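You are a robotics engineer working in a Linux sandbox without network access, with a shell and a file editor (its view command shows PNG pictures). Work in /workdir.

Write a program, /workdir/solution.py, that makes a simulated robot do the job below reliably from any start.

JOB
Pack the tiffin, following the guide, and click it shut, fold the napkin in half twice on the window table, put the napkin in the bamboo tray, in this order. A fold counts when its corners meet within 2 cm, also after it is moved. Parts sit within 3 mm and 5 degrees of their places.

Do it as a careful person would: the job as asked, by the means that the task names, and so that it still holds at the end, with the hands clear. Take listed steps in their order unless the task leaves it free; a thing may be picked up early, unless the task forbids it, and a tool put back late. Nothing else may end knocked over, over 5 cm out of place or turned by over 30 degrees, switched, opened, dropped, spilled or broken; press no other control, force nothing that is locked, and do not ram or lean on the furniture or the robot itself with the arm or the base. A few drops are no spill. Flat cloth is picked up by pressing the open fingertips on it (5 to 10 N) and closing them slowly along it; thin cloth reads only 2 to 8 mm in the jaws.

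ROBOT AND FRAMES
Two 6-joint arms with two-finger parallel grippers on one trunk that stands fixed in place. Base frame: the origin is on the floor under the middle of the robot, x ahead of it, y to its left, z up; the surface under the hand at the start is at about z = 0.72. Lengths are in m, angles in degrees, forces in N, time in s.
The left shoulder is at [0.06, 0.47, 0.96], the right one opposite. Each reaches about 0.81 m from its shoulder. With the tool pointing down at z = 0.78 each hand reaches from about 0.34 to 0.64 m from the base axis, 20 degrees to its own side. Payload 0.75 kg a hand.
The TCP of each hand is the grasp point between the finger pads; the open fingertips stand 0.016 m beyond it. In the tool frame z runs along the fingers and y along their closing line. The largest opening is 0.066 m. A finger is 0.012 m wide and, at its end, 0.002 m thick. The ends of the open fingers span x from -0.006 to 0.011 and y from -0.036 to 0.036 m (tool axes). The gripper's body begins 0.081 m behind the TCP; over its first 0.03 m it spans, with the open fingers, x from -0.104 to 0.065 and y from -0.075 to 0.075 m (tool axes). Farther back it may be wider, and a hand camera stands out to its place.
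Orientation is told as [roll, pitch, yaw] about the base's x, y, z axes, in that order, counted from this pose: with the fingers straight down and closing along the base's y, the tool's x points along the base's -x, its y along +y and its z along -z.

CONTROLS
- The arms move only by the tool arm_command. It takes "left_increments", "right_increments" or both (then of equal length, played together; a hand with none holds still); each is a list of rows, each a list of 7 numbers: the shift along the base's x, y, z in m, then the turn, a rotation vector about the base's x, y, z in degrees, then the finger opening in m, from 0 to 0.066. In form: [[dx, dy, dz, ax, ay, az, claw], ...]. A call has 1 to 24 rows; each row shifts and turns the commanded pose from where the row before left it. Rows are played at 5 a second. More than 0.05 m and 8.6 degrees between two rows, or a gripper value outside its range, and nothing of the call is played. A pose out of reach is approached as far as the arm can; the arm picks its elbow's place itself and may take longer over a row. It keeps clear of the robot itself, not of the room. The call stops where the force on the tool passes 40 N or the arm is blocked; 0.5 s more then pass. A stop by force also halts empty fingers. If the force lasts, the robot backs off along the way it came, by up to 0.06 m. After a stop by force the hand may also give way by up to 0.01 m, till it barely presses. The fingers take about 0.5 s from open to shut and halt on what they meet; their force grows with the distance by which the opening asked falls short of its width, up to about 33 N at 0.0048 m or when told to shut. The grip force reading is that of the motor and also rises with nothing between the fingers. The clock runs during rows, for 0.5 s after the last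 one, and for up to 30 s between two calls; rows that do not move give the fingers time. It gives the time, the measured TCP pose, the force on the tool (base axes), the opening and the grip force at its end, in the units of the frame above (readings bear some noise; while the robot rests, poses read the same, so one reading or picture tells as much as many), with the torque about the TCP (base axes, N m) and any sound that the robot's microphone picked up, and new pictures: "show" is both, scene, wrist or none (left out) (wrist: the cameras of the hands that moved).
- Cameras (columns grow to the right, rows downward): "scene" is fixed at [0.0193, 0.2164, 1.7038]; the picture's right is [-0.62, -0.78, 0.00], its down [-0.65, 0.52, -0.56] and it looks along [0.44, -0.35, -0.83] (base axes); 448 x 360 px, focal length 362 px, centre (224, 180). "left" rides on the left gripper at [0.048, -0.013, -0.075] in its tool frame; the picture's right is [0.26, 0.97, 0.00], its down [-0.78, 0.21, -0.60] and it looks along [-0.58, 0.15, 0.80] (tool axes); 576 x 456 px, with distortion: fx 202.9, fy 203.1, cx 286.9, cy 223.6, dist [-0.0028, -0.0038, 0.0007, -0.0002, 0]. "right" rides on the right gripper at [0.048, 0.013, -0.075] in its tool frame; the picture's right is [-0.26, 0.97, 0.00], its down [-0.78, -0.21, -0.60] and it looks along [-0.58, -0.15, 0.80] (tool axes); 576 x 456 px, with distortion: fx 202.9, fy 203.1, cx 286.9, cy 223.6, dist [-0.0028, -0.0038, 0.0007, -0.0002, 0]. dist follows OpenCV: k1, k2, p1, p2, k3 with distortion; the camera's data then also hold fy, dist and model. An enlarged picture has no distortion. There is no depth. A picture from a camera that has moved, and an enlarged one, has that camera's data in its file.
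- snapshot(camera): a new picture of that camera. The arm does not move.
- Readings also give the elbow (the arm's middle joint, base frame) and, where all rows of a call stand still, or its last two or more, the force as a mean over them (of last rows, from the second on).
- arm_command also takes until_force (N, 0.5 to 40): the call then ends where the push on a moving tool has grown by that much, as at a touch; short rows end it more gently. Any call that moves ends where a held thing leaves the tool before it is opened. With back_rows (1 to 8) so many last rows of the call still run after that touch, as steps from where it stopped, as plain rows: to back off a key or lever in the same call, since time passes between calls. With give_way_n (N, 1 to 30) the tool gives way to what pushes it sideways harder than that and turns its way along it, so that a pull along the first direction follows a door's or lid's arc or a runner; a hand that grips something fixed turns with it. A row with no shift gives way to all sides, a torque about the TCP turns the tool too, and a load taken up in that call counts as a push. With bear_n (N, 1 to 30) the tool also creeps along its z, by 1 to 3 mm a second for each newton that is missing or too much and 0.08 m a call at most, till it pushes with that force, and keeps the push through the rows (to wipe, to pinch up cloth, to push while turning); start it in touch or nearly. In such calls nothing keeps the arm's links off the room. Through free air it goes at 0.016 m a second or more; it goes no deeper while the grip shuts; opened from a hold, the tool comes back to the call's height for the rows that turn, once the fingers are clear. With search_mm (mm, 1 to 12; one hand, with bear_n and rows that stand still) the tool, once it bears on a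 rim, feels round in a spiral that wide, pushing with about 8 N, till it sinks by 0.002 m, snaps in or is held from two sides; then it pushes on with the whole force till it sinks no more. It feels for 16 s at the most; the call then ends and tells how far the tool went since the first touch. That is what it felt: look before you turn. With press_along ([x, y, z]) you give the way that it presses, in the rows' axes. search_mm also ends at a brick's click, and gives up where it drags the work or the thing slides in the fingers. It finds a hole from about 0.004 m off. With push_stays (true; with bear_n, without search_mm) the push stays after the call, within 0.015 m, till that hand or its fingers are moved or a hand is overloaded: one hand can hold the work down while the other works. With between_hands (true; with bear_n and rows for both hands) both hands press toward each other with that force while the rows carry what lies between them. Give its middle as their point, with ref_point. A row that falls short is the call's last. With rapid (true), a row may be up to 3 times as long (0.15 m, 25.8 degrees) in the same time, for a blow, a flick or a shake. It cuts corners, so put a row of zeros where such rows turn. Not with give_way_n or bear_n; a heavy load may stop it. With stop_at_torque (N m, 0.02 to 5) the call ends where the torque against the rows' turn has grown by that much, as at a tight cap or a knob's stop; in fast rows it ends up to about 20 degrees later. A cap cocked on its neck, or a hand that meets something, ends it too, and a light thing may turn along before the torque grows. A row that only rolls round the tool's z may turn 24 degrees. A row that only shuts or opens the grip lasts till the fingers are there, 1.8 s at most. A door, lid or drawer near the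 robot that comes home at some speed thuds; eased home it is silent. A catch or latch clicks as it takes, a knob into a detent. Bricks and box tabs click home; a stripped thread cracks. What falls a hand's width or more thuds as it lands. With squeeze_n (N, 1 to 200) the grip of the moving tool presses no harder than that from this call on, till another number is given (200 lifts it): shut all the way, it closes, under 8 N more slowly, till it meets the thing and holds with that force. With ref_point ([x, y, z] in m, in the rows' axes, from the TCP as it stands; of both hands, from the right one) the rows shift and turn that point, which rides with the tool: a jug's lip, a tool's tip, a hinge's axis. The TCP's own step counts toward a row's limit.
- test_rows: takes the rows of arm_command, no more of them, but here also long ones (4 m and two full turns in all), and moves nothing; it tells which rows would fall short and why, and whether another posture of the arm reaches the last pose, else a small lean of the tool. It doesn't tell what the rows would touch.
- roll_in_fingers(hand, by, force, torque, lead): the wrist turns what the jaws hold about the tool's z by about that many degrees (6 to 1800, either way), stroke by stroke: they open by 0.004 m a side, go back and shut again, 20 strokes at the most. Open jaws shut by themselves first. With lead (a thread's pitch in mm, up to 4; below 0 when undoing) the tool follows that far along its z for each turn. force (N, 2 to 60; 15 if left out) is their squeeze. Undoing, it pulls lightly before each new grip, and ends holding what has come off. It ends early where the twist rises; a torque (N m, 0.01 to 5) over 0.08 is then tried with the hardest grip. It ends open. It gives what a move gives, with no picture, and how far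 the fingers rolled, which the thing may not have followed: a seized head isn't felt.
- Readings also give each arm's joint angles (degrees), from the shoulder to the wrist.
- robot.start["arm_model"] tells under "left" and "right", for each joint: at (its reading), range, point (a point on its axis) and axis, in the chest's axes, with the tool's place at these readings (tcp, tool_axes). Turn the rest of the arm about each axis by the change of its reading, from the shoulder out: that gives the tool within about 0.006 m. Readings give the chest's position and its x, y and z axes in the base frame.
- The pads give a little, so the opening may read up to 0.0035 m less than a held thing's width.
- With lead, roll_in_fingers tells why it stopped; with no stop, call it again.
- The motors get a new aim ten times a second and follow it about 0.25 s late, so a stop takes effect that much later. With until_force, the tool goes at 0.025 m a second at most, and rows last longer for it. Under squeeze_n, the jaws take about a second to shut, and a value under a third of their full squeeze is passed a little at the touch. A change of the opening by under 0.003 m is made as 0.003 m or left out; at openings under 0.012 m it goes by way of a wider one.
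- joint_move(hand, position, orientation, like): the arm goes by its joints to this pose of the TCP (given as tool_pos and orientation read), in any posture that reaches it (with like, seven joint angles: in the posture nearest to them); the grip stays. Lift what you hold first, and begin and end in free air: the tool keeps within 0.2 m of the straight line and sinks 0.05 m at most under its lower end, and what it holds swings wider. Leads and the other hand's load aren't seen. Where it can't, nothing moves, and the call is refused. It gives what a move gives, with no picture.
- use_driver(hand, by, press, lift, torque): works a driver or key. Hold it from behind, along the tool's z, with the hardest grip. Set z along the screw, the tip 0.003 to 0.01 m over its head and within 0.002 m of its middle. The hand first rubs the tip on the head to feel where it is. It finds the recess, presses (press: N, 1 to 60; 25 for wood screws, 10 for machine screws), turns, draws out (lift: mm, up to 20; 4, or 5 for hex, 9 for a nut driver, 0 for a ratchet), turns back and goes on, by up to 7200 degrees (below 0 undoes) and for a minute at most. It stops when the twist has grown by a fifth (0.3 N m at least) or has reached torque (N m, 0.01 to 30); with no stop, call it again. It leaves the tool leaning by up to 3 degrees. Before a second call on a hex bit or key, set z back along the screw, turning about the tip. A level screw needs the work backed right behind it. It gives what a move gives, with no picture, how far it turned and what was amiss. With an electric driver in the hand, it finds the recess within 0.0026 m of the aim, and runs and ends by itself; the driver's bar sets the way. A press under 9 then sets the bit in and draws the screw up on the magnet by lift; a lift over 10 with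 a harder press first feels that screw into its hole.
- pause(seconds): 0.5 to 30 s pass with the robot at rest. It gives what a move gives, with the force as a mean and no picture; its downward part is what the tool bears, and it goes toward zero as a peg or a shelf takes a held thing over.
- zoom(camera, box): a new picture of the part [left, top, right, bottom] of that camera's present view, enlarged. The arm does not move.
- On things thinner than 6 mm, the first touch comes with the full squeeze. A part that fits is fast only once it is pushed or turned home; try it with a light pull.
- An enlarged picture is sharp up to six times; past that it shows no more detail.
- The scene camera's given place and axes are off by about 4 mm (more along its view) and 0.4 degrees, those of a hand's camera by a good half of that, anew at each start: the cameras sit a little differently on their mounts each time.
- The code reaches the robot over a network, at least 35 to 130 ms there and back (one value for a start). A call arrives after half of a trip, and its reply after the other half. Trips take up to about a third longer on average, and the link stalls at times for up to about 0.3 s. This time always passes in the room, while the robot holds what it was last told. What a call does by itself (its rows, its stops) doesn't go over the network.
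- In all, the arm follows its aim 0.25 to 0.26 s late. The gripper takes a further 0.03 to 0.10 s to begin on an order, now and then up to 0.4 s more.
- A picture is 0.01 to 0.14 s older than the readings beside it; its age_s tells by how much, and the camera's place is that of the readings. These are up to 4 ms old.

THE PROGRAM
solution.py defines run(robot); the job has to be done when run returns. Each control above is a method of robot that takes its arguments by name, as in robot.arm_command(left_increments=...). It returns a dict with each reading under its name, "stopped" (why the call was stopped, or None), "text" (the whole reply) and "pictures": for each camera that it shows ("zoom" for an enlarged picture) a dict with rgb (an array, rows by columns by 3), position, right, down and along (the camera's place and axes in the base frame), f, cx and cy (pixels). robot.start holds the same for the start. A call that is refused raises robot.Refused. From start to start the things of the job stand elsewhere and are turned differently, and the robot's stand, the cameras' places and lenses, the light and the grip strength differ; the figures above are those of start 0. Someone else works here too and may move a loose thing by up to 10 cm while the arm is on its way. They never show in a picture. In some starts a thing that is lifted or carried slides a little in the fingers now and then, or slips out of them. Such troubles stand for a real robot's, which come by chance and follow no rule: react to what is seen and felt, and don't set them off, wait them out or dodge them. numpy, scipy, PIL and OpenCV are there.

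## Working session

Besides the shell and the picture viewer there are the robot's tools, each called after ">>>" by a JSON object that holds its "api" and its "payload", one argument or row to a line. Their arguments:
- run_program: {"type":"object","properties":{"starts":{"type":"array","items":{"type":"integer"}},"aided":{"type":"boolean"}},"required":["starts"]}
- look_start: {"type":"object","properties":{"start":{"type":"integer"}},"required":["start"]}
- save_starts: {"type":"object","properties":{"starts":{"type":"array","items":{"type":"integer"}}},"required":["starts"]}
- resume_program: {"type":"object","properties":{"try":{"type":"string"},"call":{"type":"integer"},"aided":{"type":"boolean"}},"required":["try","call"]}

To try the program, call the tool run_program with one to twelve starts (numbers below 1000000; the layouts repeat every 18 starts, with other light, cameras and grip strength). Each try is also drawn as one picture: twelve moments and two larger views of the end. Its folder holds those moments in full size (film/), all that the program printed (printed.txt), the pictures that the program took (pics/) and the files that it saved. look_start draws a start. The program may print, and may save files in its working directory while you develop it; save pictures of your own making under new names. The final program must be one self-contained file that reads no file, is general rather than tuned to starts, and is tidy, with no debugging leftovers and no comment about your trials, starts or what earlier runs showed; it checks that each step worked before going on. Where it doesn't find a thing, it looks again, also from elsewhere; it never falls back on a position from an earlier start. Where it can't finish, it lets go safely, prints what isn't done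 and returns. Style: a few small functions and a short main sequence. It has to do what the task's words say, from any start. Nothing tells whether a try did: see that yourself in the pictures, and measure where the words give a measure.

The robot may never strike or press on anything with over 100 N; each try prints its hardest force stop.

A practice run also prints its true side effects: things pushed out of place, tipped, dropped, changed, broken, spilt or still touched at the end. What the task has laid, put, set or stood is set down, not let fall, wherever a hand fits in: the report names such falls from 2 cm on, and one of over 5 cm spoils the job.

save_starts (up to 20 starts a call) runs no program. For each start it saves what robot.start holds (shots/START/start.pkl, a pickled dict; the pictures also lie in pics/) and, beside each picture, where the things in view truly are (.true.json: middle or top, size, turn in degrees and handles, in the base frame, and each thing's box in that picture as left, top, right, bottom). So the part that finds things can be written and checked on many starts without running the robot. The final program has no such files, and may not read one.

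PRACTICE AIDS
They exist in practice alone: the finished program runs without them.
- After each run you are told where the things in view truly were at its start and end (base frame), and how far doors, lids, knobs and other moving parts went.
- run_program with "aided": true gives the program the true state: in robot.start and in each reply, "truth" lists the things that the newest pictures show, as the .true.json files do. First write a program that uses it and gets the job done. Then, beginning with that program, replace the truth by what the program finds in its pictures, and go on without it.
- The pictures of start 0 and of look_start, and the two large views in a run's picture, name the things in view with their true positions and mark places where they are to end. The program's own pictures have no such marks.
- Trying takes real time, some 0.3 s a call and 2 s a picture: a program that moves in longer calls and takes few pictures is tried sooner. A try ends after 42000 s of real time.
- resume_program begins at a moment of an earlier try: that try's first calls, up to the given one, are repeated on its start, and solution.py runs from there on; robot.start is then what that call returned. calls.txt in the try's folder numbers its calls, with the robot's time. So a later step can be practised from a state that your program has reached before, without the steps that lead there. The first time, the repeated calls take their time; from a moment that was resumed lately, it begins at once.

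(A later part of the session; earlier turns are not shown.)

>>> {"api": "run_program", "payload": {
  "starts": [36,38,39,41,43,44,47,30,31,32],
  "aided": true
}}

```text
start 36: the program ran to its end; ended at 929 s after 713 calls; force stops 0; side effects: none; picture: runs/157_start36/film.png
truly, at the start (base frame, m): yellow rice tin middle [0.53, -0.465, 0.752], turned -90.0 degrees; roti roll middle [0.294, -0.465, 0.739], turned 0.0 degrees; roti roll middle [0.437, -0.562, 0.739], turned -176.0 degrees; roti roll middle [0.414, -0.465, 0.739], turned 0.0 degrees; laddoo sweet middle [0.496, -0.31, 0.747], turned 172.0 degrees; laddoo sweet middle [0.587, -0.339, 0.747], turned 156.0 degrees; red tiffin tin middle [0.335, -0.602, 0.752], turned -90.0 degrees; green tiffin tin middle [0.42, -0.728, 0.755], turned -90.0 degrees; tiffin lid middle [0.52, -0.615, 0.744], turned -90.0 degrees; napkin middle [0.421, 0.065, 0.72], its own corners [[0.334, 0.235, 0.721], [0.253, -0.012, 0.721], [0.502, -0.097, 0.721], [0.583, 0.15, 0.722]], 100% lying open; window table top [0.605, -0.45, 0.72], turned -90.0 degrees; tray top [0.367, -0.292, 0.733], turned -90.0 degrees; blue board middle [0.435, -0.49, 0.724], turned -90.0 degrees; bamboo tray middle [0.367, -0.292, 0.739], turned -90.0 degrees
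truly, at the end (base frame, m): yellow rice tin middle [0.533, -0.462, 0.752], turned -85.0 degrees; red tiffin tin middle [0.533, -0.462, 0.792], turned -85.0 degrees; green tiffin tin middle [0.533, -0.462, 0.835], turned -88.0 degrees; tiffin lid middle [0.533, -0.462, 0.871], turned -90.0 degrees; napkin middle [0.371, -0.289, 0.737], its own corners [[0.303, -0.232, 0.735], [0.308, -0.235, 0.734], [0.308, -0.232, 0.735], [0.318, -0.222, 0.735]], 26% lying open; window table top [0.605, -0.45, 0.72], turned -90.0 degrees; tray top [0.367, -0.292, 0.733], turned -90.0 degrees; bamboo tray middle [0.367, -0.292, 0.739], turned -90.0 degrees; blue board middle [0.435, -0.49, 0.724], turned -90.0 degrees
re [1,1] snap 16 ro ro ro gr [0,-1] snap 23 la la la la li [0,-1] snap 16 
TIFFIN t=560 Y[533,-462] re[0,0,40] ro[-2,25]y2 ro[-1,0]y2 ro[-2,-25]y2 gr[0,0,83] la[-21,19] la[19,-20] la[-21,-21] la[20,20] li[0,0,119]
box [424,64] -19 [257,258] l-1r+2 w 2.0 1.9 <l+1,32> <r-0,34> hang [-1,-10] 
  F1 [[-1,-7],[-2,2]]
box [133,260] table 298 0.0 13 slid [-8,4] face 1.9 [12,15] back [[-6,-6],[-2,3]] end 4 w1.9 far [439,174] -54 d82 far [438,173] -54 d81 far [438,174] -54 d48 moved [11,-4] b19 set [[-21,1,14],[-19,-7,19]] up [[1,-2,9],[8,-14,1]] 
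  F2 [[11,-3,2],[14,-16,2]] MAX 22
box [366,178] 122 [127,133] table 297 0.0 11 slid [12,-8] slid [3,2] face 2.9 M20 before M20 passed 2.6 M20 tray [0,-5] 1.00 laid M24 TRAY [[1,5,1],[12,-10,1]] MAX 18 [4,3,-2] 0.26 t=918
in tray [130,129] [-5,-2]

start 38: the program ran to its end; ended at 484 s after 422 calls; force stops 0; side effects: none; picture: runs/157_start38/film.png
truly, at the start (base frame, m): yellow rice tin middle [0.575, -0.418, 0.752], turned -91.0 degrees; roti roll middle [0.344, -0.376, 0.739], turned 93.0 degrees; roti roll middle [0.358, -0.438, 0.739], turned -47.0 degrees; roti roll middle [0.461, -0.429, 0.739], turned -76.0 degrees; laddoo sweet middle [0.642, -0.199, 0.747], turned -9.0 degrees; laddoo sweet middle [0.549, -0.282, 0.747], turned -91.0 degrees; laddoo sweet middle [0.647, -0.094, 0.736], turned -139.0 degrees; laddoo sweet middle [0.645, -0.27, 0.747], turned 7.0 degrees; red tiffin tin middle [0.377, -0.55, 0.752], turned -91.0 degrees; green tiffin tin middle [0.458, -0.678, 0.755], turned -91.0 degrees; tiffin lid middle [0.561, -0.568, 0.744], turned -91.0 degrees; napkin middle [0.445, 0.134, 0.72], its own corners [[0.276, 0.224, 0.721], [0.351, -0.025, 0.721], [0.604, 0.047, 0.721], [0.529, 0.296, 0.722]], 100% lying open; tray top [0.417, -0.241, 0.733], turned -91.0 degrees; blue board middle [0.479, -0.441, 0.724], turned -91.0 degrees; bamboo tray middle [0.417, -0.241, 0.739], turned -91.0 degrees
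truly, at the end (base frame, m): yellow rice tin middle [0.58, -0.416, 0.752], turned -87.0 degrees; roti roll middle [0.579, -0.393, 0.783], turned 88.0 degrees; roti roll middle [0.578, -0.441, 0.783], turned -92.0 degrees; roti roll middle [0.579, -0.416, 0.783], turned -92.0 degrees; laddoo sweet middle [0.642, -0.199, 0.747], turned -9.0 degrees; laddoo sweet middle [0.55, -0.282, 0.747], turned -91.0 degrees; laddoo sweet middle [0.647, -0.094, 0.736], turned -139.0 degrees; laddoo sweet middle [0.645, -0.27, 0.747], turned 7.0 degrees; red tiffin tin middle [0.58, -0.416, 0.792], turned -87.0 degrees; green tiffin tin middle [0.459, -0.678, 0.755], turned -91.0 degrees; tiffin lid middle [0.562, -0.568, 0.744], turned -91.0 degrees; napkin middle [0.445, 0.134, 0.72], its own corners [[0.276, 0.224, 0.721], [0.351, -0.025, 0.721], [0.604, 0.047, 0.721], [0.529, 0.296, 0.722]], 100% lying open; tray top [0.417, -0.241, 0.733], turned -91.0 degrees; bamboo tray middle [0.417, -0.241, 0.739], turned -91.0 degrees; blue board middle [0.48, -0.441, 0.724], turned -91.0 degrees
re [3,0] re [-178,-130] re [1,0] re [-176,-132] re [1,-1] snap 23 ro ro ro TROUBLE the roti is not to be found

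start 39: the program ran to its end; ended at 996 s after 763 calls; force stops 0; side effects: none; picture: runs/157_start39/film.png
truly, at the start (base frame, m): yellow rice tin middle [0.53, -0.465, 0.752], turned -90.0 degrees; roti roll middle [0.294, -0.465, 0.739], turned 0.0 degrees; roti roll middle [0.354, -0.465, 0.739], turned 0.0 degrees; roti roll middle [0.426, -0.442, 0.739], turned 148.0 degrees; laddoo sweet middle [0.501, -0.255, 0.747], turned -90.0 degrees; laddoo sweet middle [0.501, -0.33, 0.747], turned -90.0 degrees; laddoo sweet middle [0.593, -0.206, 0.747], turned 36.0 degrees; laddoo sweet middle [0.569, -0.33, 0.747], turned -90.0 degrees; red tiffin tin middle [0.335, -0.602, 0.752], turned -90.0 degrees; green tiffin tin middle [0.42, -0.728, 0.755], turned -90.0 degrees; tiffin lid middle [0.52, -0.615, 0.744], turned -90.0 degrees; napkin middle [0.433, 0.092, 0.72], its own corners [[0.309, 0.237, 0.721], [0.288, -0.022, 0.721], [0.55, -0.046, 0.721], [0.571, 0.213, 0.722]], 100% lying open; tray top [0.367, -0.265, 0.733], turned -88.0 degrees; bamboo tray middle [0.367, -0.265, 0.739], turned -88.0 degrees; blue board middle [0.435, -0.49, 0.724], turned -90.0 degrees
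truly, at the end (base frame, m): yellow rice tin middle [0.532, -0.466, 0.752], turned -88.0 degrees; red tiffin tin middle [0.532, -0.466, 0.792], turned -83.0 degrees; green tiffin tin middle [0.532, -0.466, 0.835], turned -89.0 degrees; tiffin lid middle [0.532, -0.466, 0.871], turned -90.0 degrees; napkin middle [0.35, -0.247, 0.737], its own corners [[0.289, -0.19, 0.744], [0.293, -0.186, 0.734], [0.292, -0.186, 0.735], [0.288, -0.187, 0.736]], 27% lying open; tray top [0.367, -0.265, 0.733], turned -88.0 degrees; bamboo tray middle [0.367, -0.265, 0.739], turned -88.0 degrees; blue board middle [0.435, -0.49, 0.724], turned -90.0 degrees
re [1,1] snap 23 <roti 0.03 moved 5> ro ro ro ro gr [0,2] snap 23 la la la la li [0,0] snap 16 
TIFFIN t=612 Y[532,-466] re[0,0,40] ro[0,23]y1 ro[-1,-22]y1 ro[-3,1]y1 gr[0,0,83] la[-21,18] la[21,-22] la[-21,-20] la[17,17] li[0,0,119]
box [437,93] -5 [257,261] l+1r+0 w 2.6 2.0 <l+1,33> <r-1,31> hang [0,-9] 
  F1 [[0,-3],[-1,4]]
box [133,261] table 300 0.0 7 slid [-7,2] face 2.0 [20,21] back [[-1,-2],[1,4]] end 6 w1.5 far [461,185] -46 d90 far [465,190] -45 d80 far [462,187] -45 d50 moved [2,-4] b19 set [[-19,8,20],[-17,3,22]] up [[5,-4,3],[6,2,2]] 
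  F2 [[5,-3,3],[6,2,2]] MAX 8
box [383,189] 133 [128,137] table 300 0.0 6 slid [3,-7] slid [-1,-2] face 4.8 M33 before M31 passed 2.4 M30 passed 2.4 M29 tray [-1,0] 0.81 laid M39 TRAY [[-4,4,10],[-1,5,2]] MAX 11 [-17,18,-2] 0.27 t=986
in tray [130,127] [16,-18]

start 41: the program ran to its end; ended at 1053 s after 845 calls; force stops 0; side effects: none; picture: runs/157_start41/film.png
truly, at the start (base frame, m): yellow rice tin middle [0.549, -0.444, 0.752], turned -105.0 degrees; roti roll middle [0.294, -0.465, 0.739], turned 0.0 degrees; roti roll middle [0.353, -0.445, 0.739], turned -95.0 degrees; roti roll middle [0.414, -0.465, 0.739], turned 0.0 degrees; laddoo sweet middle [0.514, -0.217, 0.747], turned 164.0 degrees; laddoo sweet middle [0.501, -0.33, 0.747], turned -90.0 degrees; laddoo sweet middle [0.569, -0.255, 0.747], turned -90.0 degrees; laddoo sweet middle [0.599, -0.312, 0.747], turned -76.0 degrees; red tiffin tin middle [0.335, -0.602, 0.752], turned -90.0 degrees; green tiffin tin middle [0.42, -0.728, 0.755], turned -90.0 degrees; tiffin lid middle [0.52, -0.615, 0.744], turned -90.0 degrees; napkin middle [0.371, 0.098, 0.72], its own corners [[0.254, 0.249, 0.721], [0.221, -0.009, 0.721], [0.481, -0.046, 0.721], [0.514, 0.212, 0.722]], 100% lying open; tray top [0.367, -0.292, 0.733], turned -90.0 degrees; bamboo tray middle [0.367, -0.292, 0.739], turned -90.0 degrees; blue board middle [0.435, -0.49, 0.724], turned -90.0 degrees
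truly, at the end (base frame, m): yellow rice tin middle [0.553, -0.439, 0.752], turned -102.0 degrees; red tiffin tin middle [0.553, -0.439, 0.792], turned -89.0 degrees; green tiffin tin middle [0.553, -0.439, 0.835], turned -90.0 degrees; tiffin lid middle [0.553, -0.439, 0.871], turned -90.0 degrees; napkin middle [0.369, -0.287, 0.738], its own corners [[0.308, -0.227, 0.736], [0.308, -0.224, 0.734], [0.309, -0.223, 0.734], [0.312, -0.224, 0.736]], 27% lying open; tray top [0.367, -0.292, 0.733], turned -90.0 degrees; bamboo tray middle [0.367, -0.292, 0.739], turned -90.0 degrees; blue board middle [0.435, -0.49, 0.724], turned -90.0 degrees
re [2,0] snap 23 ro ro ro gr [0,0] snap 23 la la la la la li [1,-1] snap 23 
TIFFIN t=663 Y[553,-439] re[0,0,40] ro[-1,26]y0 ro[2,-21]y0 ro[0,2]y0 gr[0,0,83] la[-21,23] la[20,-19] la[19,21] la[-21,-18] li[0,0,119]
box [376,101] -7 [258,257] l-5r-1 l+5 l+3 w 2.6 2.1 <l+1,32> <r+0,32> hang [-3,-6] 
  F1 [[0,-2],[-2,0]]
box [131,259] table 299 0.5 14 slid [-8,0] face 2.0 [13,15] back [[-2,-2],[-2,1]] end 1 w2.0 far [446,178] -53 d87 far [445,178] -53 d81 far [443,177] -53 d49 moved [5,-3] b19 set [[-19,2,17],[-16,-3,20]] up [[-1,0,1],[1,-2,1]] 
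  F2 [[0,0,1],[1,-2,1]] MAX 4
box [363,181] 133 [128,135] table 299 0.5 11 slid [0,-3] face 3.0 M9 before M8 passed 2.7 M7 tray [0,-6] 0.86 laid M24 TRAY [[-4,0,2],[0,-4,2]] MAX 5 [2,5,-1] 0.27 t=1042
in tray [131,130] [-4,-6]

start 43: the program ran to its end; ended at 1799 s after 1487 calls; force stops 0; side effects: none; picture: runs/157_start43/film.png
truly, at the start (base frame, m): yellow rice tin middle [0.525, -0.463, 0.752], turned -90.0 degrees; roti roll middle [0.289, -0.462, 0.739], turned 0.0 degrees; roti roll middle [0.339, -0.478, 0.739], turned -157.0 degrees; roti roll middle [0.409, -0.462, 0.739], turned 0.0 degrees; laddoo sweet middle [0.497, -0.253, 0.747], turned -90.0 degrees; laddoo sweet middle [0.497, -0.328, 0.747], turned -90.0 degrees; laddoo sweet middle [0.565, -0.253, 0.747], turned -90.0 degrees; laddoo sweet middle [0.565, -0.328, 0.747], turned -90.0 degrees; red tiffin tin middle [0.329, -0.599, 0.752], turned -90.0 degrees; green tiffin tin middle [0.414, -0.725, 0.755], turned -90.0 degrees; tiffin lid middle [0.514, -0.613, 0.744], turned -90.0 degrees; napkin middle [0.403, 0.103, 0.72], its own corners [[0.305, 0.267, 0.721], [0.24, 0.015, 0.721], [0.494, -0.054, 0.721], [0.559, 0.198, 0.722]], 100% lying open; tray top [0.363, -0.289, 0.733], turned -90.0 degrees; bamboo tray middle [0.363, -0.289, 0.739], turned -90.0 degrees; blue board middle [0.43, -0.488, 0.724], turned -90.0 degrees
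truly, at the end (base frame, m): yellow rice tin middle [0.53, -0.464, 0.752], turned -91.0 degrees; roti roll middle [0.529, -0.464, 0.783], turned -91.0 degrees; laddoo sweet middle [0.497, -0.253, 0.747], turned -90.0 degrees; laddoo sweet middle [0.497, -0.328, 0.747], turned -90.0 degrees; laddoo sweet middle [0.565, -0.253, 0.747], turned -90.0 degrees; laddoo sweet middle [0.565, -0.328, 0.747], turned -90.0 degrees; red tiffin tin middle [0.53, -0.464, 0.792], turned -89.0 degrees; green tiffin tin middle [0.53, -0.464, 0.835], turned -88.0 degrees; tiffin lid middle [0.515, -0.613, 0.744], turned -90.0 degrees; napkin middle [0.403, 0.103, 0.72], its own corners [[0.305, 0.267, 0.721], [0.24, 0.015, 0.721], [0.494, -0.054, 0.721], [0.559, 0.198, 0.722]], 100% lying open; tray top [0.363, -0.289, 0.733], turned -90.0 degrees; bamboo tray middle [0.363, -0.289, 0.739], turned -90.0 degrees; blue board middle [0.43, -0.488, 0.724], turned -90.0 degrees
re [1,-1] snap 23 ro ro ro gr [1,-2] snap 16 <laddoo 0.31 moved 10> laddoo: the laddoo cannot be taken; trying again
laddoo: the laddoo cannot be taken; trying again
laddoo: the laddoo cannot be taken; trying again
laddoo: the laddoo cannot be taken; trying again
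laddoo: the laddoo cannot be taken; trying again
laddoo: the laddoo cannot be taken; trying again
laddoo: the laddoo cannot be taken; trying again
laddoo: the laddoo cannot be taken; trying again
laddoo: the laddoo cannot be taken; trying again
laddoo: the laddoo cannot be taken; trying again
TROUBLE the laddoo is not in its place

start 44: the program ran to its end; ended at 934 s after 736 calls; force stops 0; side effects: none; picture: runs/157_start44/film.png
truly, at the start (base frame, m): yellow rice tin middle [0.53, -0.465, 0.752], turned -90.0 degrees; roti roll middle [0.286, -0.484, 0.739], turned 3.0 degrees; roti roll middle [0.354, -0.465, 0.739], turned 0.0 degrees; roti roll middle [0.414, -0.465, 0.739], turned 0.0 degrees; laddoo sweet middle [0.456, -0.22, 0.747], turned -20.0 degrees; laddoo sweet middle [0.501, -0.33, 0.747], turned -90.0 degrees; laddoo sweet middle [0.566, -0.212, 0.747], turned 37.0 degrees; laddoo sweet middle [0.534, -0.274, 0.747], turned 173.0 degrees; red tiffin tin middle [0.335, -0.602, 0.752], turned -90.0 degrees; green tiffin tin middle [0.42, -0.728, 0.755], turned -90.0 degrees; tiffin lid middle [0.52, -0.615, 0.744], turned -90.0 degrees; napkin middle [0.398, 0.098, 0.72], its own corners [[0.26, 0.229, 0.721], [0.266, -0.031, 0.721], [0.529, -0.029, 0.721], [0.523, 0.231, 0.722]], 100% lying open; tray top [0.314, -0.304, 0.733], turned -88.0 degrees; bamboo tray middle [0.314, -0.304, 0.739], turned -88.0 degrees; blue board middle [0.435, -0.49, 0.724], turned -90.0 degrees
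truly, at the end (base frame, m): yellow rice tin middle [0.532, -0.468, 0.752], turned -83.0 degrees; red tiffin tin middle [0.532, -0.468, 0.792], turned -81.0 degrees; green tiffin tin middle [0.532, -0.468, 0.835], turned -89.0 degrees; tiffin lid middle [0.532, -0.468, 0.871], turned -90.0 degrees; napkin middle [0.319, -0.296, 0.738], its own corners [[0.254, -0.238, 0.737], [0.26, -0.241, 0.733], [0.259, -0.239, 0.734], [0.253, -0.235, 0.736]], 27% lying open; tray top [0.314, -0.304, 0.733], turned -88.0 degrees; bamboo tray middle [0.314, -0.304, 0.739], turned -88.0 degrees; blue board middle [0.435, -0.49, 0.724], turned -90.0 degrees
re [1,-1] snap 23 ro ro ro <roti 0.20 moved 6> <green tin 0.02 moved 4> gr [-1,-1] snap 23 la la la la li [0,-1] snap 16 
TIFFIN t=559 Y[532,-468] re[0,0,40] ro[0,23]y5 ro[7,-22]y6 ro[6,1]y5 gr[0,0,83] la[-21,18] la[19,-20] la[-18,-21] la[19,18] li[0,0,119]
box [408,95] 0 [258,259] l-3r-1 l+0 w 2.7 3.2 <l-1,33> <r+2,31> hang [-3,-6] 
  F1 [[1,-4],[-1,3]]
box [133,260] table 296 -0.5 14 slid [-8,3] face 1.9 [16,17] back [[-2,-3],[1,3]] end 3 w2.7 far [465,187] -49 d99 far [465,188] -48 d80 far [465,188] -48 d50 moved [1,-2] b19 set [[-15,10,20],[-13,6,22]] up [[4,4,3],[6,6,2]] 
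  F2 [[5,6,3],[6,6,2]] MAX 11
box [382,186] 134 [128,138] table 297 0.0 11 slid [-1,1] face 3.0 M13 before M12 passed 3.0 M11 tray [1,-3] 0.93 laid M18 TRAY [[2,5,3],[5,6,2]] MAX 10 [5,8,-1] 0.27 t=924
in tray [133,126] [-6,-7]

start 47: the program ran to its end; ended at 1669 s after 1457 calls; force stops 0; side effects: none; picture: runs/157_start47/film.png
truly, at the start (base frame, m): yellow rice tin middle [0.526, -0.452, 0.752], turned -93.0 degrees; roti roll middle [0.298, -0.412, 0.739], turned 3.0 degrees; roti roll middle [0.35, -0.441, 0.739], turned -3.0 degrees; roti roll middle [0.411, -0.469, 0.739], turned -149.0 degrees; laddoo sweet middle [0.513, -0.22, 0.747], turned 91.0 degrees; laddoo sweet middle [0.508, -0.284, 0.747], turned -31.0 degrees; laddoo sweet middle [0.577, -0.244, 0.747], turned -93.0 degrees; laddoo sweet middle [0.572, -0.319, 0.747], turned -93.0 degrees; red tiffin tin middle [0.323, -0.577, 0.752], turned -93.0 degrees; green tiffin tin middle [0.4, -0.708, 0.755], turned -93.0 degrees; tiffin lid middle [0.507, -0.601, 0.744], turned -93.0 degrees; napkin middle [0.433, 0.131, 0.72], its own corners [[0.308, 0.275, 0.721], [0.289, 0.016, 0.721], [0.551, -0.007, 0.721], [0.57, 0.253, 0.722]], 100% lying open; window table top [0.605, -0.45, 0.72], turned -90.0 degrees; tray top [0.373, -0.269, 0.733], turned -93.0 degrees; bamboo tray middle [0.373, -0.269, 0.739], turned -93.0 degrees; blue board middle [0.429, -0.471, 0.724], turned -93.0 degrees
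truly, at the end (base frame, m): yellow rice tin middle [0.531, -0.448, 0.752], turned -92.0 degrees; roti roll middle [0.535, -0.424, 0.783], turned -94.0 degrees; roti roll middle [0.531, -0.47, 0.783], turned -94.0 degrees; roti roll middle [0.532, -0.446, 0.783], turned -94.0 degrees; laddoo sweet middle [0.513, -0.22, 0.747], turned 91.0 degrees; laddoo sweet middle [0.508, -0.284, 0.747], turned -31.0 degrees; laddoo sweet middle [0.577, -0.244, 0.747], turned -93.0 degrees; laddoo sweet middle [0.573, -0.319, 0.747], turned -93.0 degrees; red tiffin tin middle [0.531, -0.448, 0.792], turned -94.0 degrees; green tiffin tin middle [0.531, -0.448, 0.835], turned -94.0 degrees; tiffin lid middle [0.507, -0.601, 0.744], turned -93.0 degrees; napkin middle [0.433, 0.131, 0.72], its own corners [[0.308, 0.275, 0.721], [0.289, 0.016, 0.721], [0.551, -0.007, 0.721], [0.57, 0.253, 0.722]], 100% lying open; tray top [0.373, -0.269, 0.733], turned -93.0 degrees; bamboo tray middle [0.373, -0.269, 0.739], turned -93.0 degrees; blue board middle [0.429, -0.471, 0.724], turned -93.0 degrees
re [1,1] snap 23 ro ro ro gr [-1,0] snap 23 <laddoo 0.24 moved 10> laddoo: the laddoo cannot be taken; trying again
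laddoo: the laddoo cannot be taken; trying again
laddoo: the laddoo cannot be taken; trying again
laddoo: the laddoo cannot be taken; trying again
laddoo: the laddoo cannot be taken; trying again
<laddoo 0.22 moved 3> laddoo: the laddoo cannot be taken; trying again
laddoo: the laddoo cannot be taken; trying again
laddoo: the laddoo cannot be taken; trying again
laddoo: the laddoo cannot be taken; trying again
laddoo: the laddoo cannot be taken; trying again
TROUBLE the laddoo is not in its place

start 30: the program ran to its end; ended at 908 s after 703 calls; force stops 0; side effects: none; picture: runs/157_start30/film.png
truly, at the start (base frame, m): yellow rice tin middle [0.53, -0.465, 0.752], turned -90.0 degrees; roti roll middle [0.294, -0.465, 0.739], turned 0.0 degrees; roti roll middle [0.354, -0.465, 0.739], turned 0.0 degrees; roti roll middle [0.414, -0.465, 0.739], turned 0.0 degrees; laddoo sweet middle [0.501, -0.255, 0.747], turned -90.0 degrees; laddoo sweet middle [0.501, -0.33, 0.747], turned -90.0 degrees; laddoo sweet middle [0.558, -0.212, 0.747], turned 65.0 degrees; laddoo sweet middle [0.587, -0.304, 0.747], turned -101.0 degrees; red tiffin tin middle [0.335, -0.602, 0.752], turned -90.0 degrees; green tiffin tin middle [0.42, -0.728, 0.755], turned -90.0 degrees; tiffin lid middle [0.52, -0.615, 0.744], turned -90.0 degrees; napkin middle [0.392, 0.161, 0.72], its own corners [[0.261, 0.299, 0.721], [0.253, 0.039, 0.721], [0.516, 0.028, 0.721], [0.524, 0.287, 0.722]], 100% lying open; tray top [0.367, -0.292, 0.733], turned -90.0 degrees; blue board middle [0.435, -0.49, 0.724], turned -90.0 degrees; bamboo tray middle [0.367, -0.292, 0.739], turned -90.0 degrees
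truly, at the end (base frame, m): yellow rice tin middle [0.534, -0.463, 0.752], turned -89.0 degrees; red tiffin tin middle [0.534, -0.463, 0.792], turned -86.0 degrees; green tiffin tin middle [0.534, -0.463, 0.835], turned -88.0 degrees; tiffin lid middle [0.534, -0.463, 0.871], turned -90.0 degrees; napkin middle [0.374, -0.286, 0.737], its own corners [[0.309, -0.226, 0.736], [0.32, -0.22, 0.734], [0.317, -0.221, 0.734], [0.317, -0.221, 0.737]], 28% lying open; tray top [0.367, -0.292, 0.733], turned -90.0 degrees; bamboo tray middle [0.367, -0.292, 0.739], turned -90.0 degrees; blue board middle [0.435, -0.49, 0.724], turned -90.0 degrees
re [1,0] snap 16 ro ro ro gr [-1,1] snap 23 <laddoo 0.99 moved 55> la la la la li [0,-1] snap 16 
TIFFIN t=548 Y[534,-463] re[0,0,40] ro[1,24]y0 ro[1,-22]y0 ro[1,1]y0 gr[0,0,83] la[-18,20] la[20,-17] la[-17,-18] la[20,20] li[0,0,119]
box [403,160] -3 [260,257] hov [[10,3]] l-1r+2 w 2.2 2.0 <l-0,34> <r+0,34> hang [-1,-7] 
  F1 [[-1,-4],[-1,3]]
box [133,260] table 300 0.5 7 slid [-8,4] face 2.0 [15,17] back [[-2,-2],[0,4]] end 7 w2.3 far [476,181] -49 d107 far [468,188] -49 d70 far [467,188] -49 d49 moved [3,-5] b19 set [[-19,11,20],[-17,9,21]] up [[-7,11,0],[-4,6,1]] 
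  F2 [[-7,11,0],[-4,6,1]] MAX 14
box [385,186] 132 [130,138] table 300 0.5 5 slid [-5,3] face 2.9 M16 before M12 passed 2.9 M14 tray [0,-4] 0.91 laid M16 TRAY [[-6,9,2],[-1,1,3]] MAX 13 [7,6,-2] 0.28 t=896
in tray [132,129] [-8,-6]

start 31: the program ran to its end; ended at 973 s after 754 calls; force stops 0; side effects: none; picture: runs/157_start31/film.png
truly, at the start (base frame, m): yellow rice tin middle [0.53, -0.465, 0.752], turned -90.0 degrees; roti roll middle [0.294, -0.465, 0.739], turned 0.0 degrees; roti roll middle [0.354, -0.465, 0.739], turned 0.0 degrees; roti roll middle [0.398, -0.461, 0.739], turned -180.0 degrees; laddoo sweet middle [0.501, -0.33, 0.747], turned -90.0 degrees; laddoo sweet middle [0.569, -0.255, 0.747], turned -90.0 degrees; laddoo sweet middle [0.566, -0.317, 0.747], turned 123.0 degrees; red tiffin tin middle [0.335, -0.602, 0.752], turned -90.0 degrees; green tiffin tin middle [0.42, -0.728, 0.755], turned -90.0 degrees; tiffin lid middle [0.52, -0.615, 0.744], turned -90.0 degrees; napkin middle [0.478, 0.126, 0.72], its own corners [[0.337, 0.256, 0.721], [0.347, -0.004, 0.721], [0.609, 0.002, 0.721], [0.6, 0.262, 0.722]], 100% lying open; window table top [0.605, -0.45, 0.72], turned -90.0 degrees; tray top [0.367, -0.292, 0.733], turned -90.0 degrees; blue board middle [0.435, -0.49, 0.724], turned -90.0 degrees; bamboo tray middle [0.367, -0.292, 0.739], turned -90.0 degrees; tiffin guide middle [0.771, -0.417, 0.853], turned -93.0 degrees
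truly, at the end (base frame, m): yellow rice tin middle [0.531, -0.466, 0.752], turned -88.0 degrees; red tiffin tin middle [0.531, -0.466, 0.792], turned -89.0 degrees; green tiffin tin middle [0.531, -0.466, 0.835], turned -86.0 degrees; tiffin lid middle [0.531, -0.466, 0.871], turned -95.0 degrees; napkin middle [0.376, -0.286, 0.737], its own corners [[0.31, -0.228, 0.734], [0.328, -0.222, 0.734], [0.322, -0.219, 0.735], [0.32, -0.217, 0.736]], 27% lying open; window table top [0.605, -0.45, 0.72], turned -90.0 degrees; tray top [0.367, -0.292, 0.733], turned -90.0 degrees; bamboo tray middle [0.367, -0.292, 0.739], turned -90.0 degrees; blue board middle [0.435, -0.49, 0.724], turned -90.0 degrees
re [1,-1] snap 23 ro ro ro gr [-1,-2] snap 23 la la la la li [0,0] snap 16 
TIFFIN t=562 Y[531,-466] re[0,0,40] ro[-1,23]y0 ro[-1,-23]y0 ro[-2,0]y0 gr[0,0,83] la[-20,-18] la[17,-19] la[18,18] la[-22,20] li[0,0,119]
box [477,128] 1 [265,250] box [384,73] 0 [255,259] l-4r-1 l+5 l+1 w 2.6 1.9 <l+1,32> <r+1,34> hang [-2,-10] 
  F1 [[0,-1],[-3,7]]
box [124,258] table 295 0.5 9 slid [-10,2] face 1.9 [14,16] back [[-1,0],[1,8]] end 3 w1.7 far [482,172] -53 d109 far [483,171] -53 d82 far [483,172] -53 d49 moved [4,-4] b13 set [[-19,8,19],[-18,6,21]] up [[-4,11,1],[4,7,2]] 
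  F2 [[-5,13,1],[4,8,2]] MAX 17
box [400,174] 131 [129,138] table 295 0.5 8 slid [-4,6] face 2.9 M19 before M18 passed 2.9 M18 tray [-1,-4] 0.89 laid M15 TRAY [[-8,15,0],[3,5,2]] MAX 19 [9,6,-2] 0.27 t=962
in tray [135,129] [-10,-3]

start 32: the program ran to its end; ended at 1123 s after 873 calls; force stops 0; side effects: none; picture: runs/157_start32/film.png
truly, at the start (base frame, m): yellow rice tin middle [0.58, -0.415, 0.752], turned -90.0 degrees; roti roll middle [0.344, -0.415, 0.739], turned 0.0 degrees; roti roll middle [0.401, -0.389, 0.739], turned -38.0 degrees; roti roll middle [0.464, -0.415, 0.739], turned 0.0 degrees; laddoo sweet middle [0.551, -0.205, 0.747], turned -90.0 degrees; laddoo sweet middle [0.551, -0.28, 0.747], turned -90.0 degrees; laddoo sweet middle [0.622, -0.187, 0.747], turned -172.0 degrees; laddoo sweet middle [0.607, -0.252, 0.747], turned 122.0 degrees; red tiffin tin middle [0.385, -0.552, 0.752], turned -90.0 degrees; green tiffin tin middle [0.47, -0.678, 0.755], turned -90.0 degrees; tiffin lid middle [0.57, -0.565, 0.744], turned -90.0 degrees; napkin middle [0.516, 0.141, 0.72], its own corners [[0.357, 0.246, 0.721], [0.407, -0.009, 0.721], [0.666, 0.039, 0.721], [0.615, 0.294, 0.722]], 100% lying open; window table top [0.655, -0.4, 0.72], turned -90.0 degrees; tray top [0.417, -0.242, 0.733], turned -90.0 degrees; bamboo tray middle [0.417, -0.242, 0.739], turned -90.0 degrees; blue board middle [0.485, -0.44, 0.724], turned -90.0 degrees
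truly, at the end (base frame, m): yellow rice tin middle [0.578, -0.414, 0.752], turned -86.0 degrees; red tiffin tin middle [0.578, -0.414, 0.792], turned -85.0 degrees; green tiffin tin middle [0.578, -0.414, 0.835], turned -84.0 degrees; tiffin lid middle [0.578, -0.414, 0.871], turned -90.0 degrees; napkin middle [0.415, -0.246, 0.738], its own corners [[0.357, -0.18, 0.735], [0.351, -0.191, 0.734], [0.352, -0.191, 0.735], [0.359, -0.178, 0.734]], 26% lying open; tray top [0.417, -0.242, 0.733], turned -90.0 degrees; bamboo tray middle [0.417, -0.242, 0.739], turned -90.0 degrees; blue board middle [0.485, -0.44, 0.724], turned -90.0 degrees
re [1,0] snap 16 ro ro ro gr [-2,-1] snap 23 la la la <laddoo 1.00 moved 23> la la la la li [0,-2] snap 16 
TIFFIN t=725 Y[578,-414] re[0,0,40] ro[-2,22]y2 ro[1,-23]y2 ro[-1,-1]y2 gr[0,0,83] la[-18,16]t67 la[20,-20] la[-21,-21] la[19,19] li[0,0,119]
box [517,141] 11 [264,255] box [426,81] 9 [255,261] l+1r-1 w 1.9 2.3 <l+0,33> <r-0,31> hang [-3,-8] 
  F1 [[1,-4],[-1,3]]
box [134,270] table 353 1.0 10 slid [-10,3] face 1.9 [16,16] back [[-2,-3],[0,2]] end 6 w1.9 far [445,175] -45 d87 far [461,193] -38 d81 far [459,191] -38 d48 moved [3,-2] b19 set [[-17,0,19],[-15,-1,21]] up [[13,-7,0],[15,-6,-1]] 
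  F2 [[17,-4,-1],[19,-5,-1]] MAX 20
box [400,154] 151 [126,134] table 353 1.0 10 slid [4,-2] face 3.8 M20 before M20 passed 3.4 M19 tray [-3,-5] 0.93 laid M19 TRAY [[11,-6,1],[13,-8,0]] MAX 15 [-2,-4,-1] 0.26 t=1111
in tray [132,127] [1,5]
```

```bash
cd /workdir; cat > an32.py <<'E'
from off import *
ims=[]
for run in ('157_start43','157_start47'):
    d=load('runs/%s/state.pkl'%run,int(run[-2:])); n=0
    for v in d.views:
        if abs(v.width-.054)<.003 or abs(v.width-.043)<.002:
            ts=[d.thing(o) for o in v.truth if o['name']=='laddoo sweet']; t=min(ts,key=lambda t:np.linalg.norm(np.cross(t.pos-v.tcp,v.tool[:,2])))
            f=Thing('laddoo',t.pos).fit([v],reach=.003); print(run,(v.tcp*1e3).round(),(t.pos*1e3).round(),((f.pos-t.pos)*1e3).round(1),round(f.support,2))
            ims.append(cv2.resize(draw(v,t.pos+t.outline(v,12)[0]@t.rot.T)[...,::-1],(432,342))); n+=1
            if n==3: break
cv2.imwrite('v/a.png',np.vstack([np.hstack(ims[:3]),np.hstack(ims[3:])]))
E
python3 an32.py
```

```text
bash:  9809 Killed                     python3 an32.py
```

View /workdir/v/a.png

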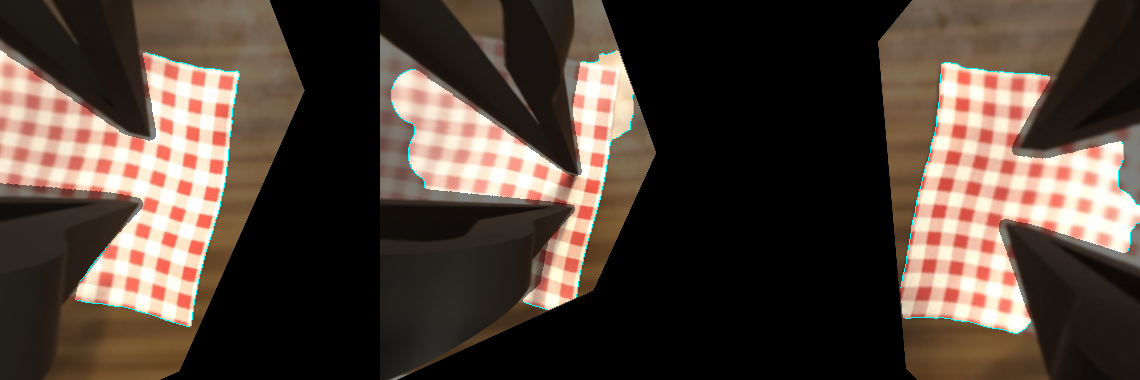

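```bash
cd /workdir && sed -i "s/def load(f,start=0):/def load(f,start=0,sel=slice(0,70)):/; s/    for e in st\['log'\]:/    for e in st['log'][sel]:/" off.py; free -m | head -2; df -h . | tail -1; python3 an32.py
```

```text
               total        used        free      shared  buff/cache   available
Mem:            3984         253        3816          13          77        3731
/dev/vda        252G  9.9G   72G  13% /
157_start43 [ 496. -322.  829.] [ 504. -449.  746.] [ 0.2 -0.6  0.1] 0.12
157_start43 [ 505. -330.  829.] [ 504. -449.  746.] [0. 0. 0.] 0.0
157_start43 [ 504. -329.  830.] [ 504. -449.  746.] [0. 0. 0.] 0.0
157_start47 [ 502. -276.  828.] [ 504. -414.  746.] [-1.   4.9 -0. ] 0.07
157_start47 [ 499. -288.  828.] [ 504. -414.  746.] [ 2.2 -0.6 -0. ] 0.07
157_start47 [ 498. -288.  829.] [ 504. -414.  746.] [ 2.3  0.9 -0. ] 0.11
```

View /workdir/v/a.png

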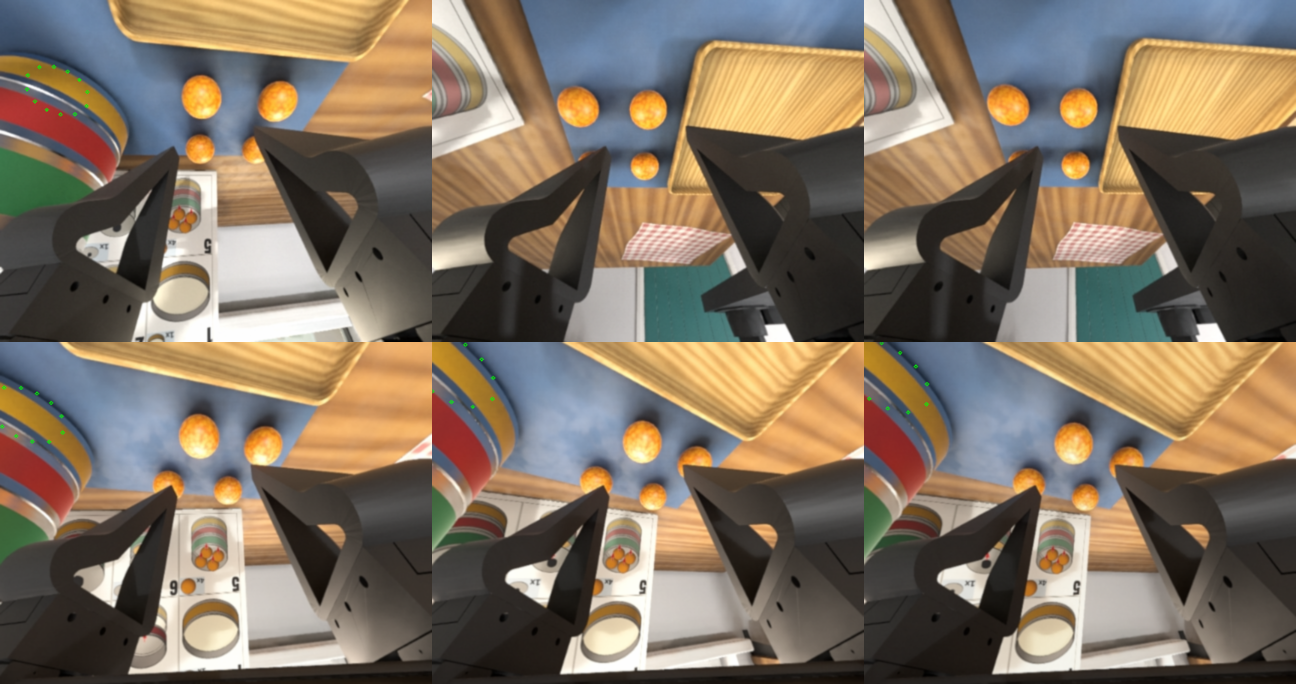

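```bash
cd /workdir && cat src/40_calib.py; python3 - <<'E'
import pickle,glob,numpy as np
np.set_printoptions(suppress=True,precision=3)
for f in sorted(glob.glob('runs/15[67]_*/state.pkl')):
    st=pickle.load(open(f,'rb')); tb=[o for o in st['T'] if o['name']=='blue board'][0]
    print(f[5:16],st['board']-[*tb['centre'][:2],np.radians(tb['yaw']+90)],np.degrees(st['R'][0]).round(1)); del st
E
ls runs/157_start43/pics | head -8; python3 mont.py 3 448 runs/157_start43/pics/*scene.png runs/157_start47/pics/*scene.png runs/157_start38/pics/*scene.png
```

```text
# ---------------------------------------------------------------- calibration

class Plan:
    """A grid on the table; pictures are laid on it as seen from above."""

    def __init__(self, centre, half, cell):
        half = np.broadcast_to(half, 2)
        self.cell = cell
        self.xy = np.stack(np.meshgrid(*[c + np.arange(-h, h, cell) for c, h in zip(centre, half)], indexing="ij"), -1)

    def lay(self, view, image, z):
        """An image on this grid at level z, and where the view really sees it."""
        pixels = np.float32(view.project(np.dstack([self.xy, np.broadcast_to(z, self.xy.shape[:2])])))
        return [cv2.remap(np.float32(layer), pixels, None, cv2.INTER_LINEAR) for layer in (image, view.free)]

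    def stencil(self, half, yaw=0.0):
        """Coordinates along and across a heading, on a patch of this grid."""
        steps = np.arange(-int(half / self.cell), int(half / self.cell) + 1) * self.cell
        x, y = np.meshgrid(steps, steps, indexing="ij")
        return x * np.cos(yaw) + y * np.sin(yaw), y * np.cos(yaw) - x * np.sin(yaw)

    def best(self, score):
        index = np.unravel_index(score.argmax(), score.shape)
        return self.xy[index], float(score[index])


def mean_under(image, shape):
    return cv2.filter2D(np.float32(image), -1, np.float32(shape / np.abs(shape).sum()), borderType=cv2.BORDER_CONSTANT)


def find_board(view):
    """The board's x, y and turn, to a centimetre or so, or None."""
    plan, found = Plan((0.5, -0.3), (0.45, 0.8), 0.005), []
    warmth, seen = plan.lay(view, view.warmth(), BOARD_Z)
    blue = seen * (warmth < -0.12)
    for yaw in np.radians(np.arange(-30, 31, 2)):
        along, across = plan.stencil(0.4, yaw)
        beyond = np.maximum(np.abs(along) - BOARD_HALF[0], np.abs(across) - BOARD_HALF[1])
        score = mean_under(blue - 0.2 * seen * (warmth > 0.1), beyond < 0) - mean_under(blue, (beyond > 0) & (beyond < 0.04))
        xy, value = plan.best(score)
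        found.append((value, *xy, yaw))
    return np.array(max(found)[1:]) if max(found)[0] > 0.1 else None


def on_board(board, points):
    return points @ turn(board[2] * UP).T + at(board, 0)


def board_marks(view, board, reach):
    """Points on the board's outline in its own axes, the pixels that show them, and their normals."""
    points, found, across = [], [], []
    warmth, tint, inside = view.warmth(), view.tints()[..., 0], view.project(at(board, BOARD_Z))
    camera = (view.pos - at(board, 0)) @ turn(board[2] * UP)
    for axis, side in ((0, -1), (0, 1), (1, -1), (1, 1)):
        along = np.arange(0.01 - BOARD_HALF[1 - axis], BOARD_HALF[1 - axis], 0.008)
        edge = np.full((len(along), 3), TABLE_Z if side * camera[axis] > BOARD_HALF[axis] else BOARD_Z)
        edge[:, axis], edge[:, 1 - axis] = side * BOARD_HALF[axis], along
        pixels = view.project(on_board(board, edge))
        outward = normals(pixels, inside)
        pixels, clear = find_edges(np.clip(warmth, -0.15, 0.15) if reach > 8 else tint, pixels, outward, reach, 0.1)
        for step in (-5, -3, 3, 5):
            beside = pixels + step * outward
            clear &= (np.sign(step) * sample(warmth, beside) > 0.04) & (sample(view.free, beside) > 0.5)
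        points.append(edge[clear]), found.append(pixels[clear]), across.append(outward[clear])
    return np.vstack(points), np.vstack(found), np.vstack(across)


def disc(radius):
    return cv2.getStructuringElement(cv2.MORPH_ELLIPSE, (2 * int(radius) + 1,) * 2)


def check_marks(view):
    """The pixels of the middles of the napkin's red checks."""
    plan = Plan((0.42, 0.1), 0.27, 0.001)
    rgb, seen = plan.lay(view, view.rgb, TABLE_Z)
    tone = cv2.GaussianBlur((rgb @ [1, -2, 1]) / (rgb.sum(2) + 20), (0, 0), 4)
    clear = cv2.erode(np.uint8(seen > 0.5), disc(11), borderValue=0) > 0
    i, j = np.nonzero(clear & (tone == cv2.dilate(tone, disc(10))) & (tone > np.maximum(0.08, cv2.erode(tone, disc(16)) + 0.06)))
    sides = np.array([[tone[i + 2, j], tone[i, j + 2]], [tone[i - 2, j], tone[i, j - 2]]])
    points = np.c_[plan.xy[i, j] + 0.001 * ((sides[0] - sides[1]) / (2 * tone[i, j] - sides.sum(0))).T, np.full(len(i), TABLE_Z)]
    return view.project(points[np.linalg.norm(points - view.pos, axis=1) < 2 * (view.pos[2] - TABLE_Z)])


def calibrate(views, board, reaches=(30, 20, 12, 6, 3, 3)):
    """Fit the arms' joint offsets, their cameras' mounts and the board's place to these views.

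    They show the board's edges and the fingers; some also show the same checks of the napkin.
    """
    arms = list(dict.fromkeys(view.arm for view in views))
    spread = np.r_[0.02, 0.02, 0.05, np.tile(np.r_[np.radians([1.5, 1.5, 1.5, 3, 3, 3]), [0.002] * 6], len(arms))]
    x = np.r_[board, *[np.r_[arm.offsets, arm.mount] for arm in arms]]
    first, readings = np.r_[board, np.zeros(len(x) - 3)], [view.arm.forward(view.q)[0] for view in views]

    def place(x):
        for arm, values in zip(arms, x[3:].reshape(-1, 2, 6)):
            arm.offsets, arm.mount = values
        for view in views:
            view.place(view.arm.offsets, view.arm.mount)
        return np.vstack([view.ground(pixels, TABLE_Z + 0.001)[:, :2] for view, pixels in zip(views, checks)])

    def misfit(x):
        spots = place(x)
        misses = [(spots[pairs[:, 0]] - spots[pairs[:, 1]]).ravel() / 0.005]
        for view, (rim, fingers) in zip(views, marks):
            for points, (_, pixels, outward) in ((on_board(x[:3], rim[0]), rim), (view.from_tool(fingers[0]), fingers)):
                misses.append(((view.project(points) - pixels) * outward).sum(1))
        miss, strays = np.concatenate(misses), np.ravel([view.tcp for view in views]) - np.ravel(readings)
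        return np.r_[(x - first) / spread, strays / 0.006, miss / (1 + (8 * miss / reach) ** 2) ** 0.25]

    for reach in reaches:
        checks = [check_marks(view) if reach < 8 and len(arms) > 1 else np.zeros((0, 2)) for view in views]
        pairs = cKDTree(place(x)).query_pairs(0.012, output_type="ndarray")
        marks = [(board_marks(view, x[:3], reach), finger_marks(view, min(reach, 12))) for view in views]
        x = least_squares(misfit, x, x_scale=spread, max_nfev=12).x
    return x[:3], sum(len(rim[0]) for rim, _ in marks), float(np.median(np.abs(misfit(x))))
156_start0/ [-0.004 -0.    -0.006] [-1.2  0.2 -0.6  2.6  1.9  1.2]
156_start13 [-0.008 -0.    -0.001] [ 0.3  0.1 -0.3 -0.6  2.7 -1.7]
156_start4/ [ 0.001 -0.001 -0.002] [-0.7  0.1 -0.4  1.7 -0.3  1.8]
156_start9/ [ 0.007 -0.001 -0.016] [-1.8  0.2 -0.8  4.3 -0.6 -0.3]
157_start30 [ 0.011 -0.002 -0.001] [-1.  -0.2 -0.1  3.1 -2.7  3.6]
157_start31 [-0.006 -0.007 -0.009] [-0.2  0.5 -0.8 -0.9  2.7 -1.7]
157_start32 [ 0.006 -0.     0.015] [ 0.9  0.8 -1.2 -0.7 -1.2 -1.8]
157_start36 [-0.002 -0.006 -0.006] [-1.2  0.4 -0.8  2.5  1.9  1.3]
157_start38 [ 0.002  0.    -0.008] [ 0.1 -0.2 -0.1 -0.2 -0.6 -1.7]
157_start39 [0.004 0.001 0.003] [-0.1 -0.  -0.1  0.9 -0.9  2.1]
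157_start41 [ 0.003 -0.004 -0.001] [-1.5 -0.5  0.3  4.5 -1.  -2. ]
157_start43 [ 0.006 -0.195 -0.006] [-0.4 -0.4  0.4  1.  -1.7 -2.9]
157_start44 [ 0.    -0.007 -0.012] [-1.4  0.4 -0.8  1.9  1.9 -1. ]
157_start47 [-0.008 -0.194  0.001] [ 1.  -0.7  0.5 -1.9 -0.3  0.5]
000_left.json
000_left.png
000_right.json
000_right.png
000_scene.json
000_scene.png
002_scene.json
002_scene.png
```

View /workdir/v/a.png

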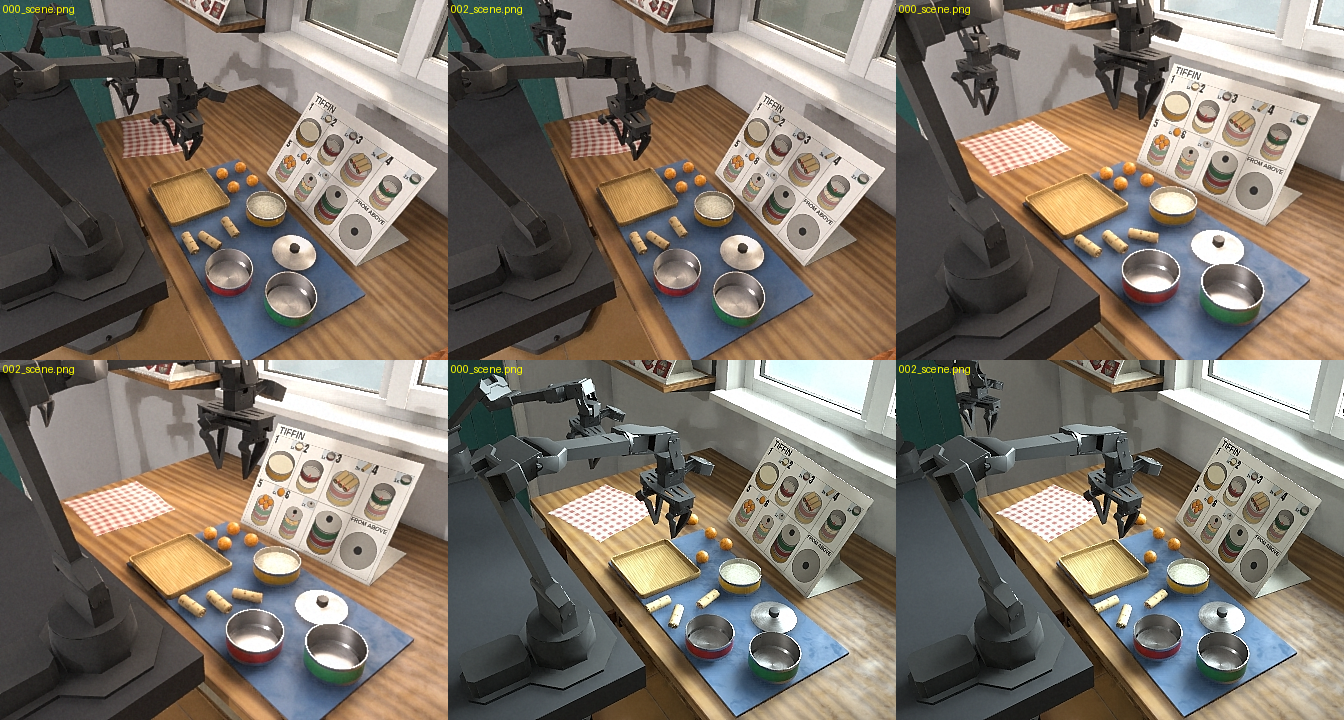

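>>> {"api": "save_starts", "payload": {
  "starts": [43,47,38,100,101,102,103,104,105,106,107,108,109,110,111,112,113,114,115,116]
}}

```text
shots/43: start.pkl, pics/000_scene.true.json, pics/000_right.true.json, pics/000_left.true.json
shots/47: start.pkl, pics/000_scene.true.json, pics/000_right.true.json, pics/000_left.true.json
shots/38: start.pkl, pics/000_scene.true.json, pics/000_right.true.json, pics/000_left.true.json
shots/100: start.pkl, pics/000_scene.true.json, pics/000_right.true.json, pics/000_left.true.json
shots/101: start.pkl, pics/000_scene.true.json, pics/000_right.true.json, pics/000_left.true.json
shots/102: start.pkl, pics/000_scene.true.json, pics/000_right.true.json, pics/000_left.true.json
shots/103: start.pkl, pics/000_scene.true.json, pics/000_right.true.json, pics/000_left.true.json
shots/104: start.pkl, pics/000_scene.true.json, pics/000_right.true.json, pics/000_left.true.json
shots/105: start.pkl, pics/000_scene.true.json, pics/000_right.true.json, pics/000_left.true.json
shots/106: start.pkl, pics/000_scene.true.json, pics/000_right.true.json, pics/000_left.true.json
shots/107: start.pkl, pics/000_scene.true.json, pics/000_right.true.json, pics/000_left.true.json
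shots/108: start.pkl, pics/000_scene.true.json, pics/000_right.true.json, pics/000_left.true.json
shots/109: start.pkl, pics/000_scene.true.json, pics/000_right.true.json, pics/000_left.true.json
shots/110: start.pkl, pics/000_scene.true.json, pics/000_right.true.json, pics/000_left.true.json
shots/111: start.pkl, pics/000_scene.true.json, pics/000_right.true.json, pics/000_left.true.json
shots/112: start.pkl, pics/000_scene.true.json, pics/000_right.true.json, pics/000_left.true.json
shots/113: start.pkl, pics/000_scene.true.json, pics/000_right.true.json, pics/000_left.true.json
shots/114: start.pkl, pics/000_scene.true.json, pics/000_right.true.json, pics/000_left.true.json
shots/115: start.pkl, pics/000_scene.true.json, pics/000_right.true.json, pics/000_left.true.json
shots/116: start.pkl, pics/000_scene.true.json, pics/000_right.true.json, pics/000_left.true.json
```

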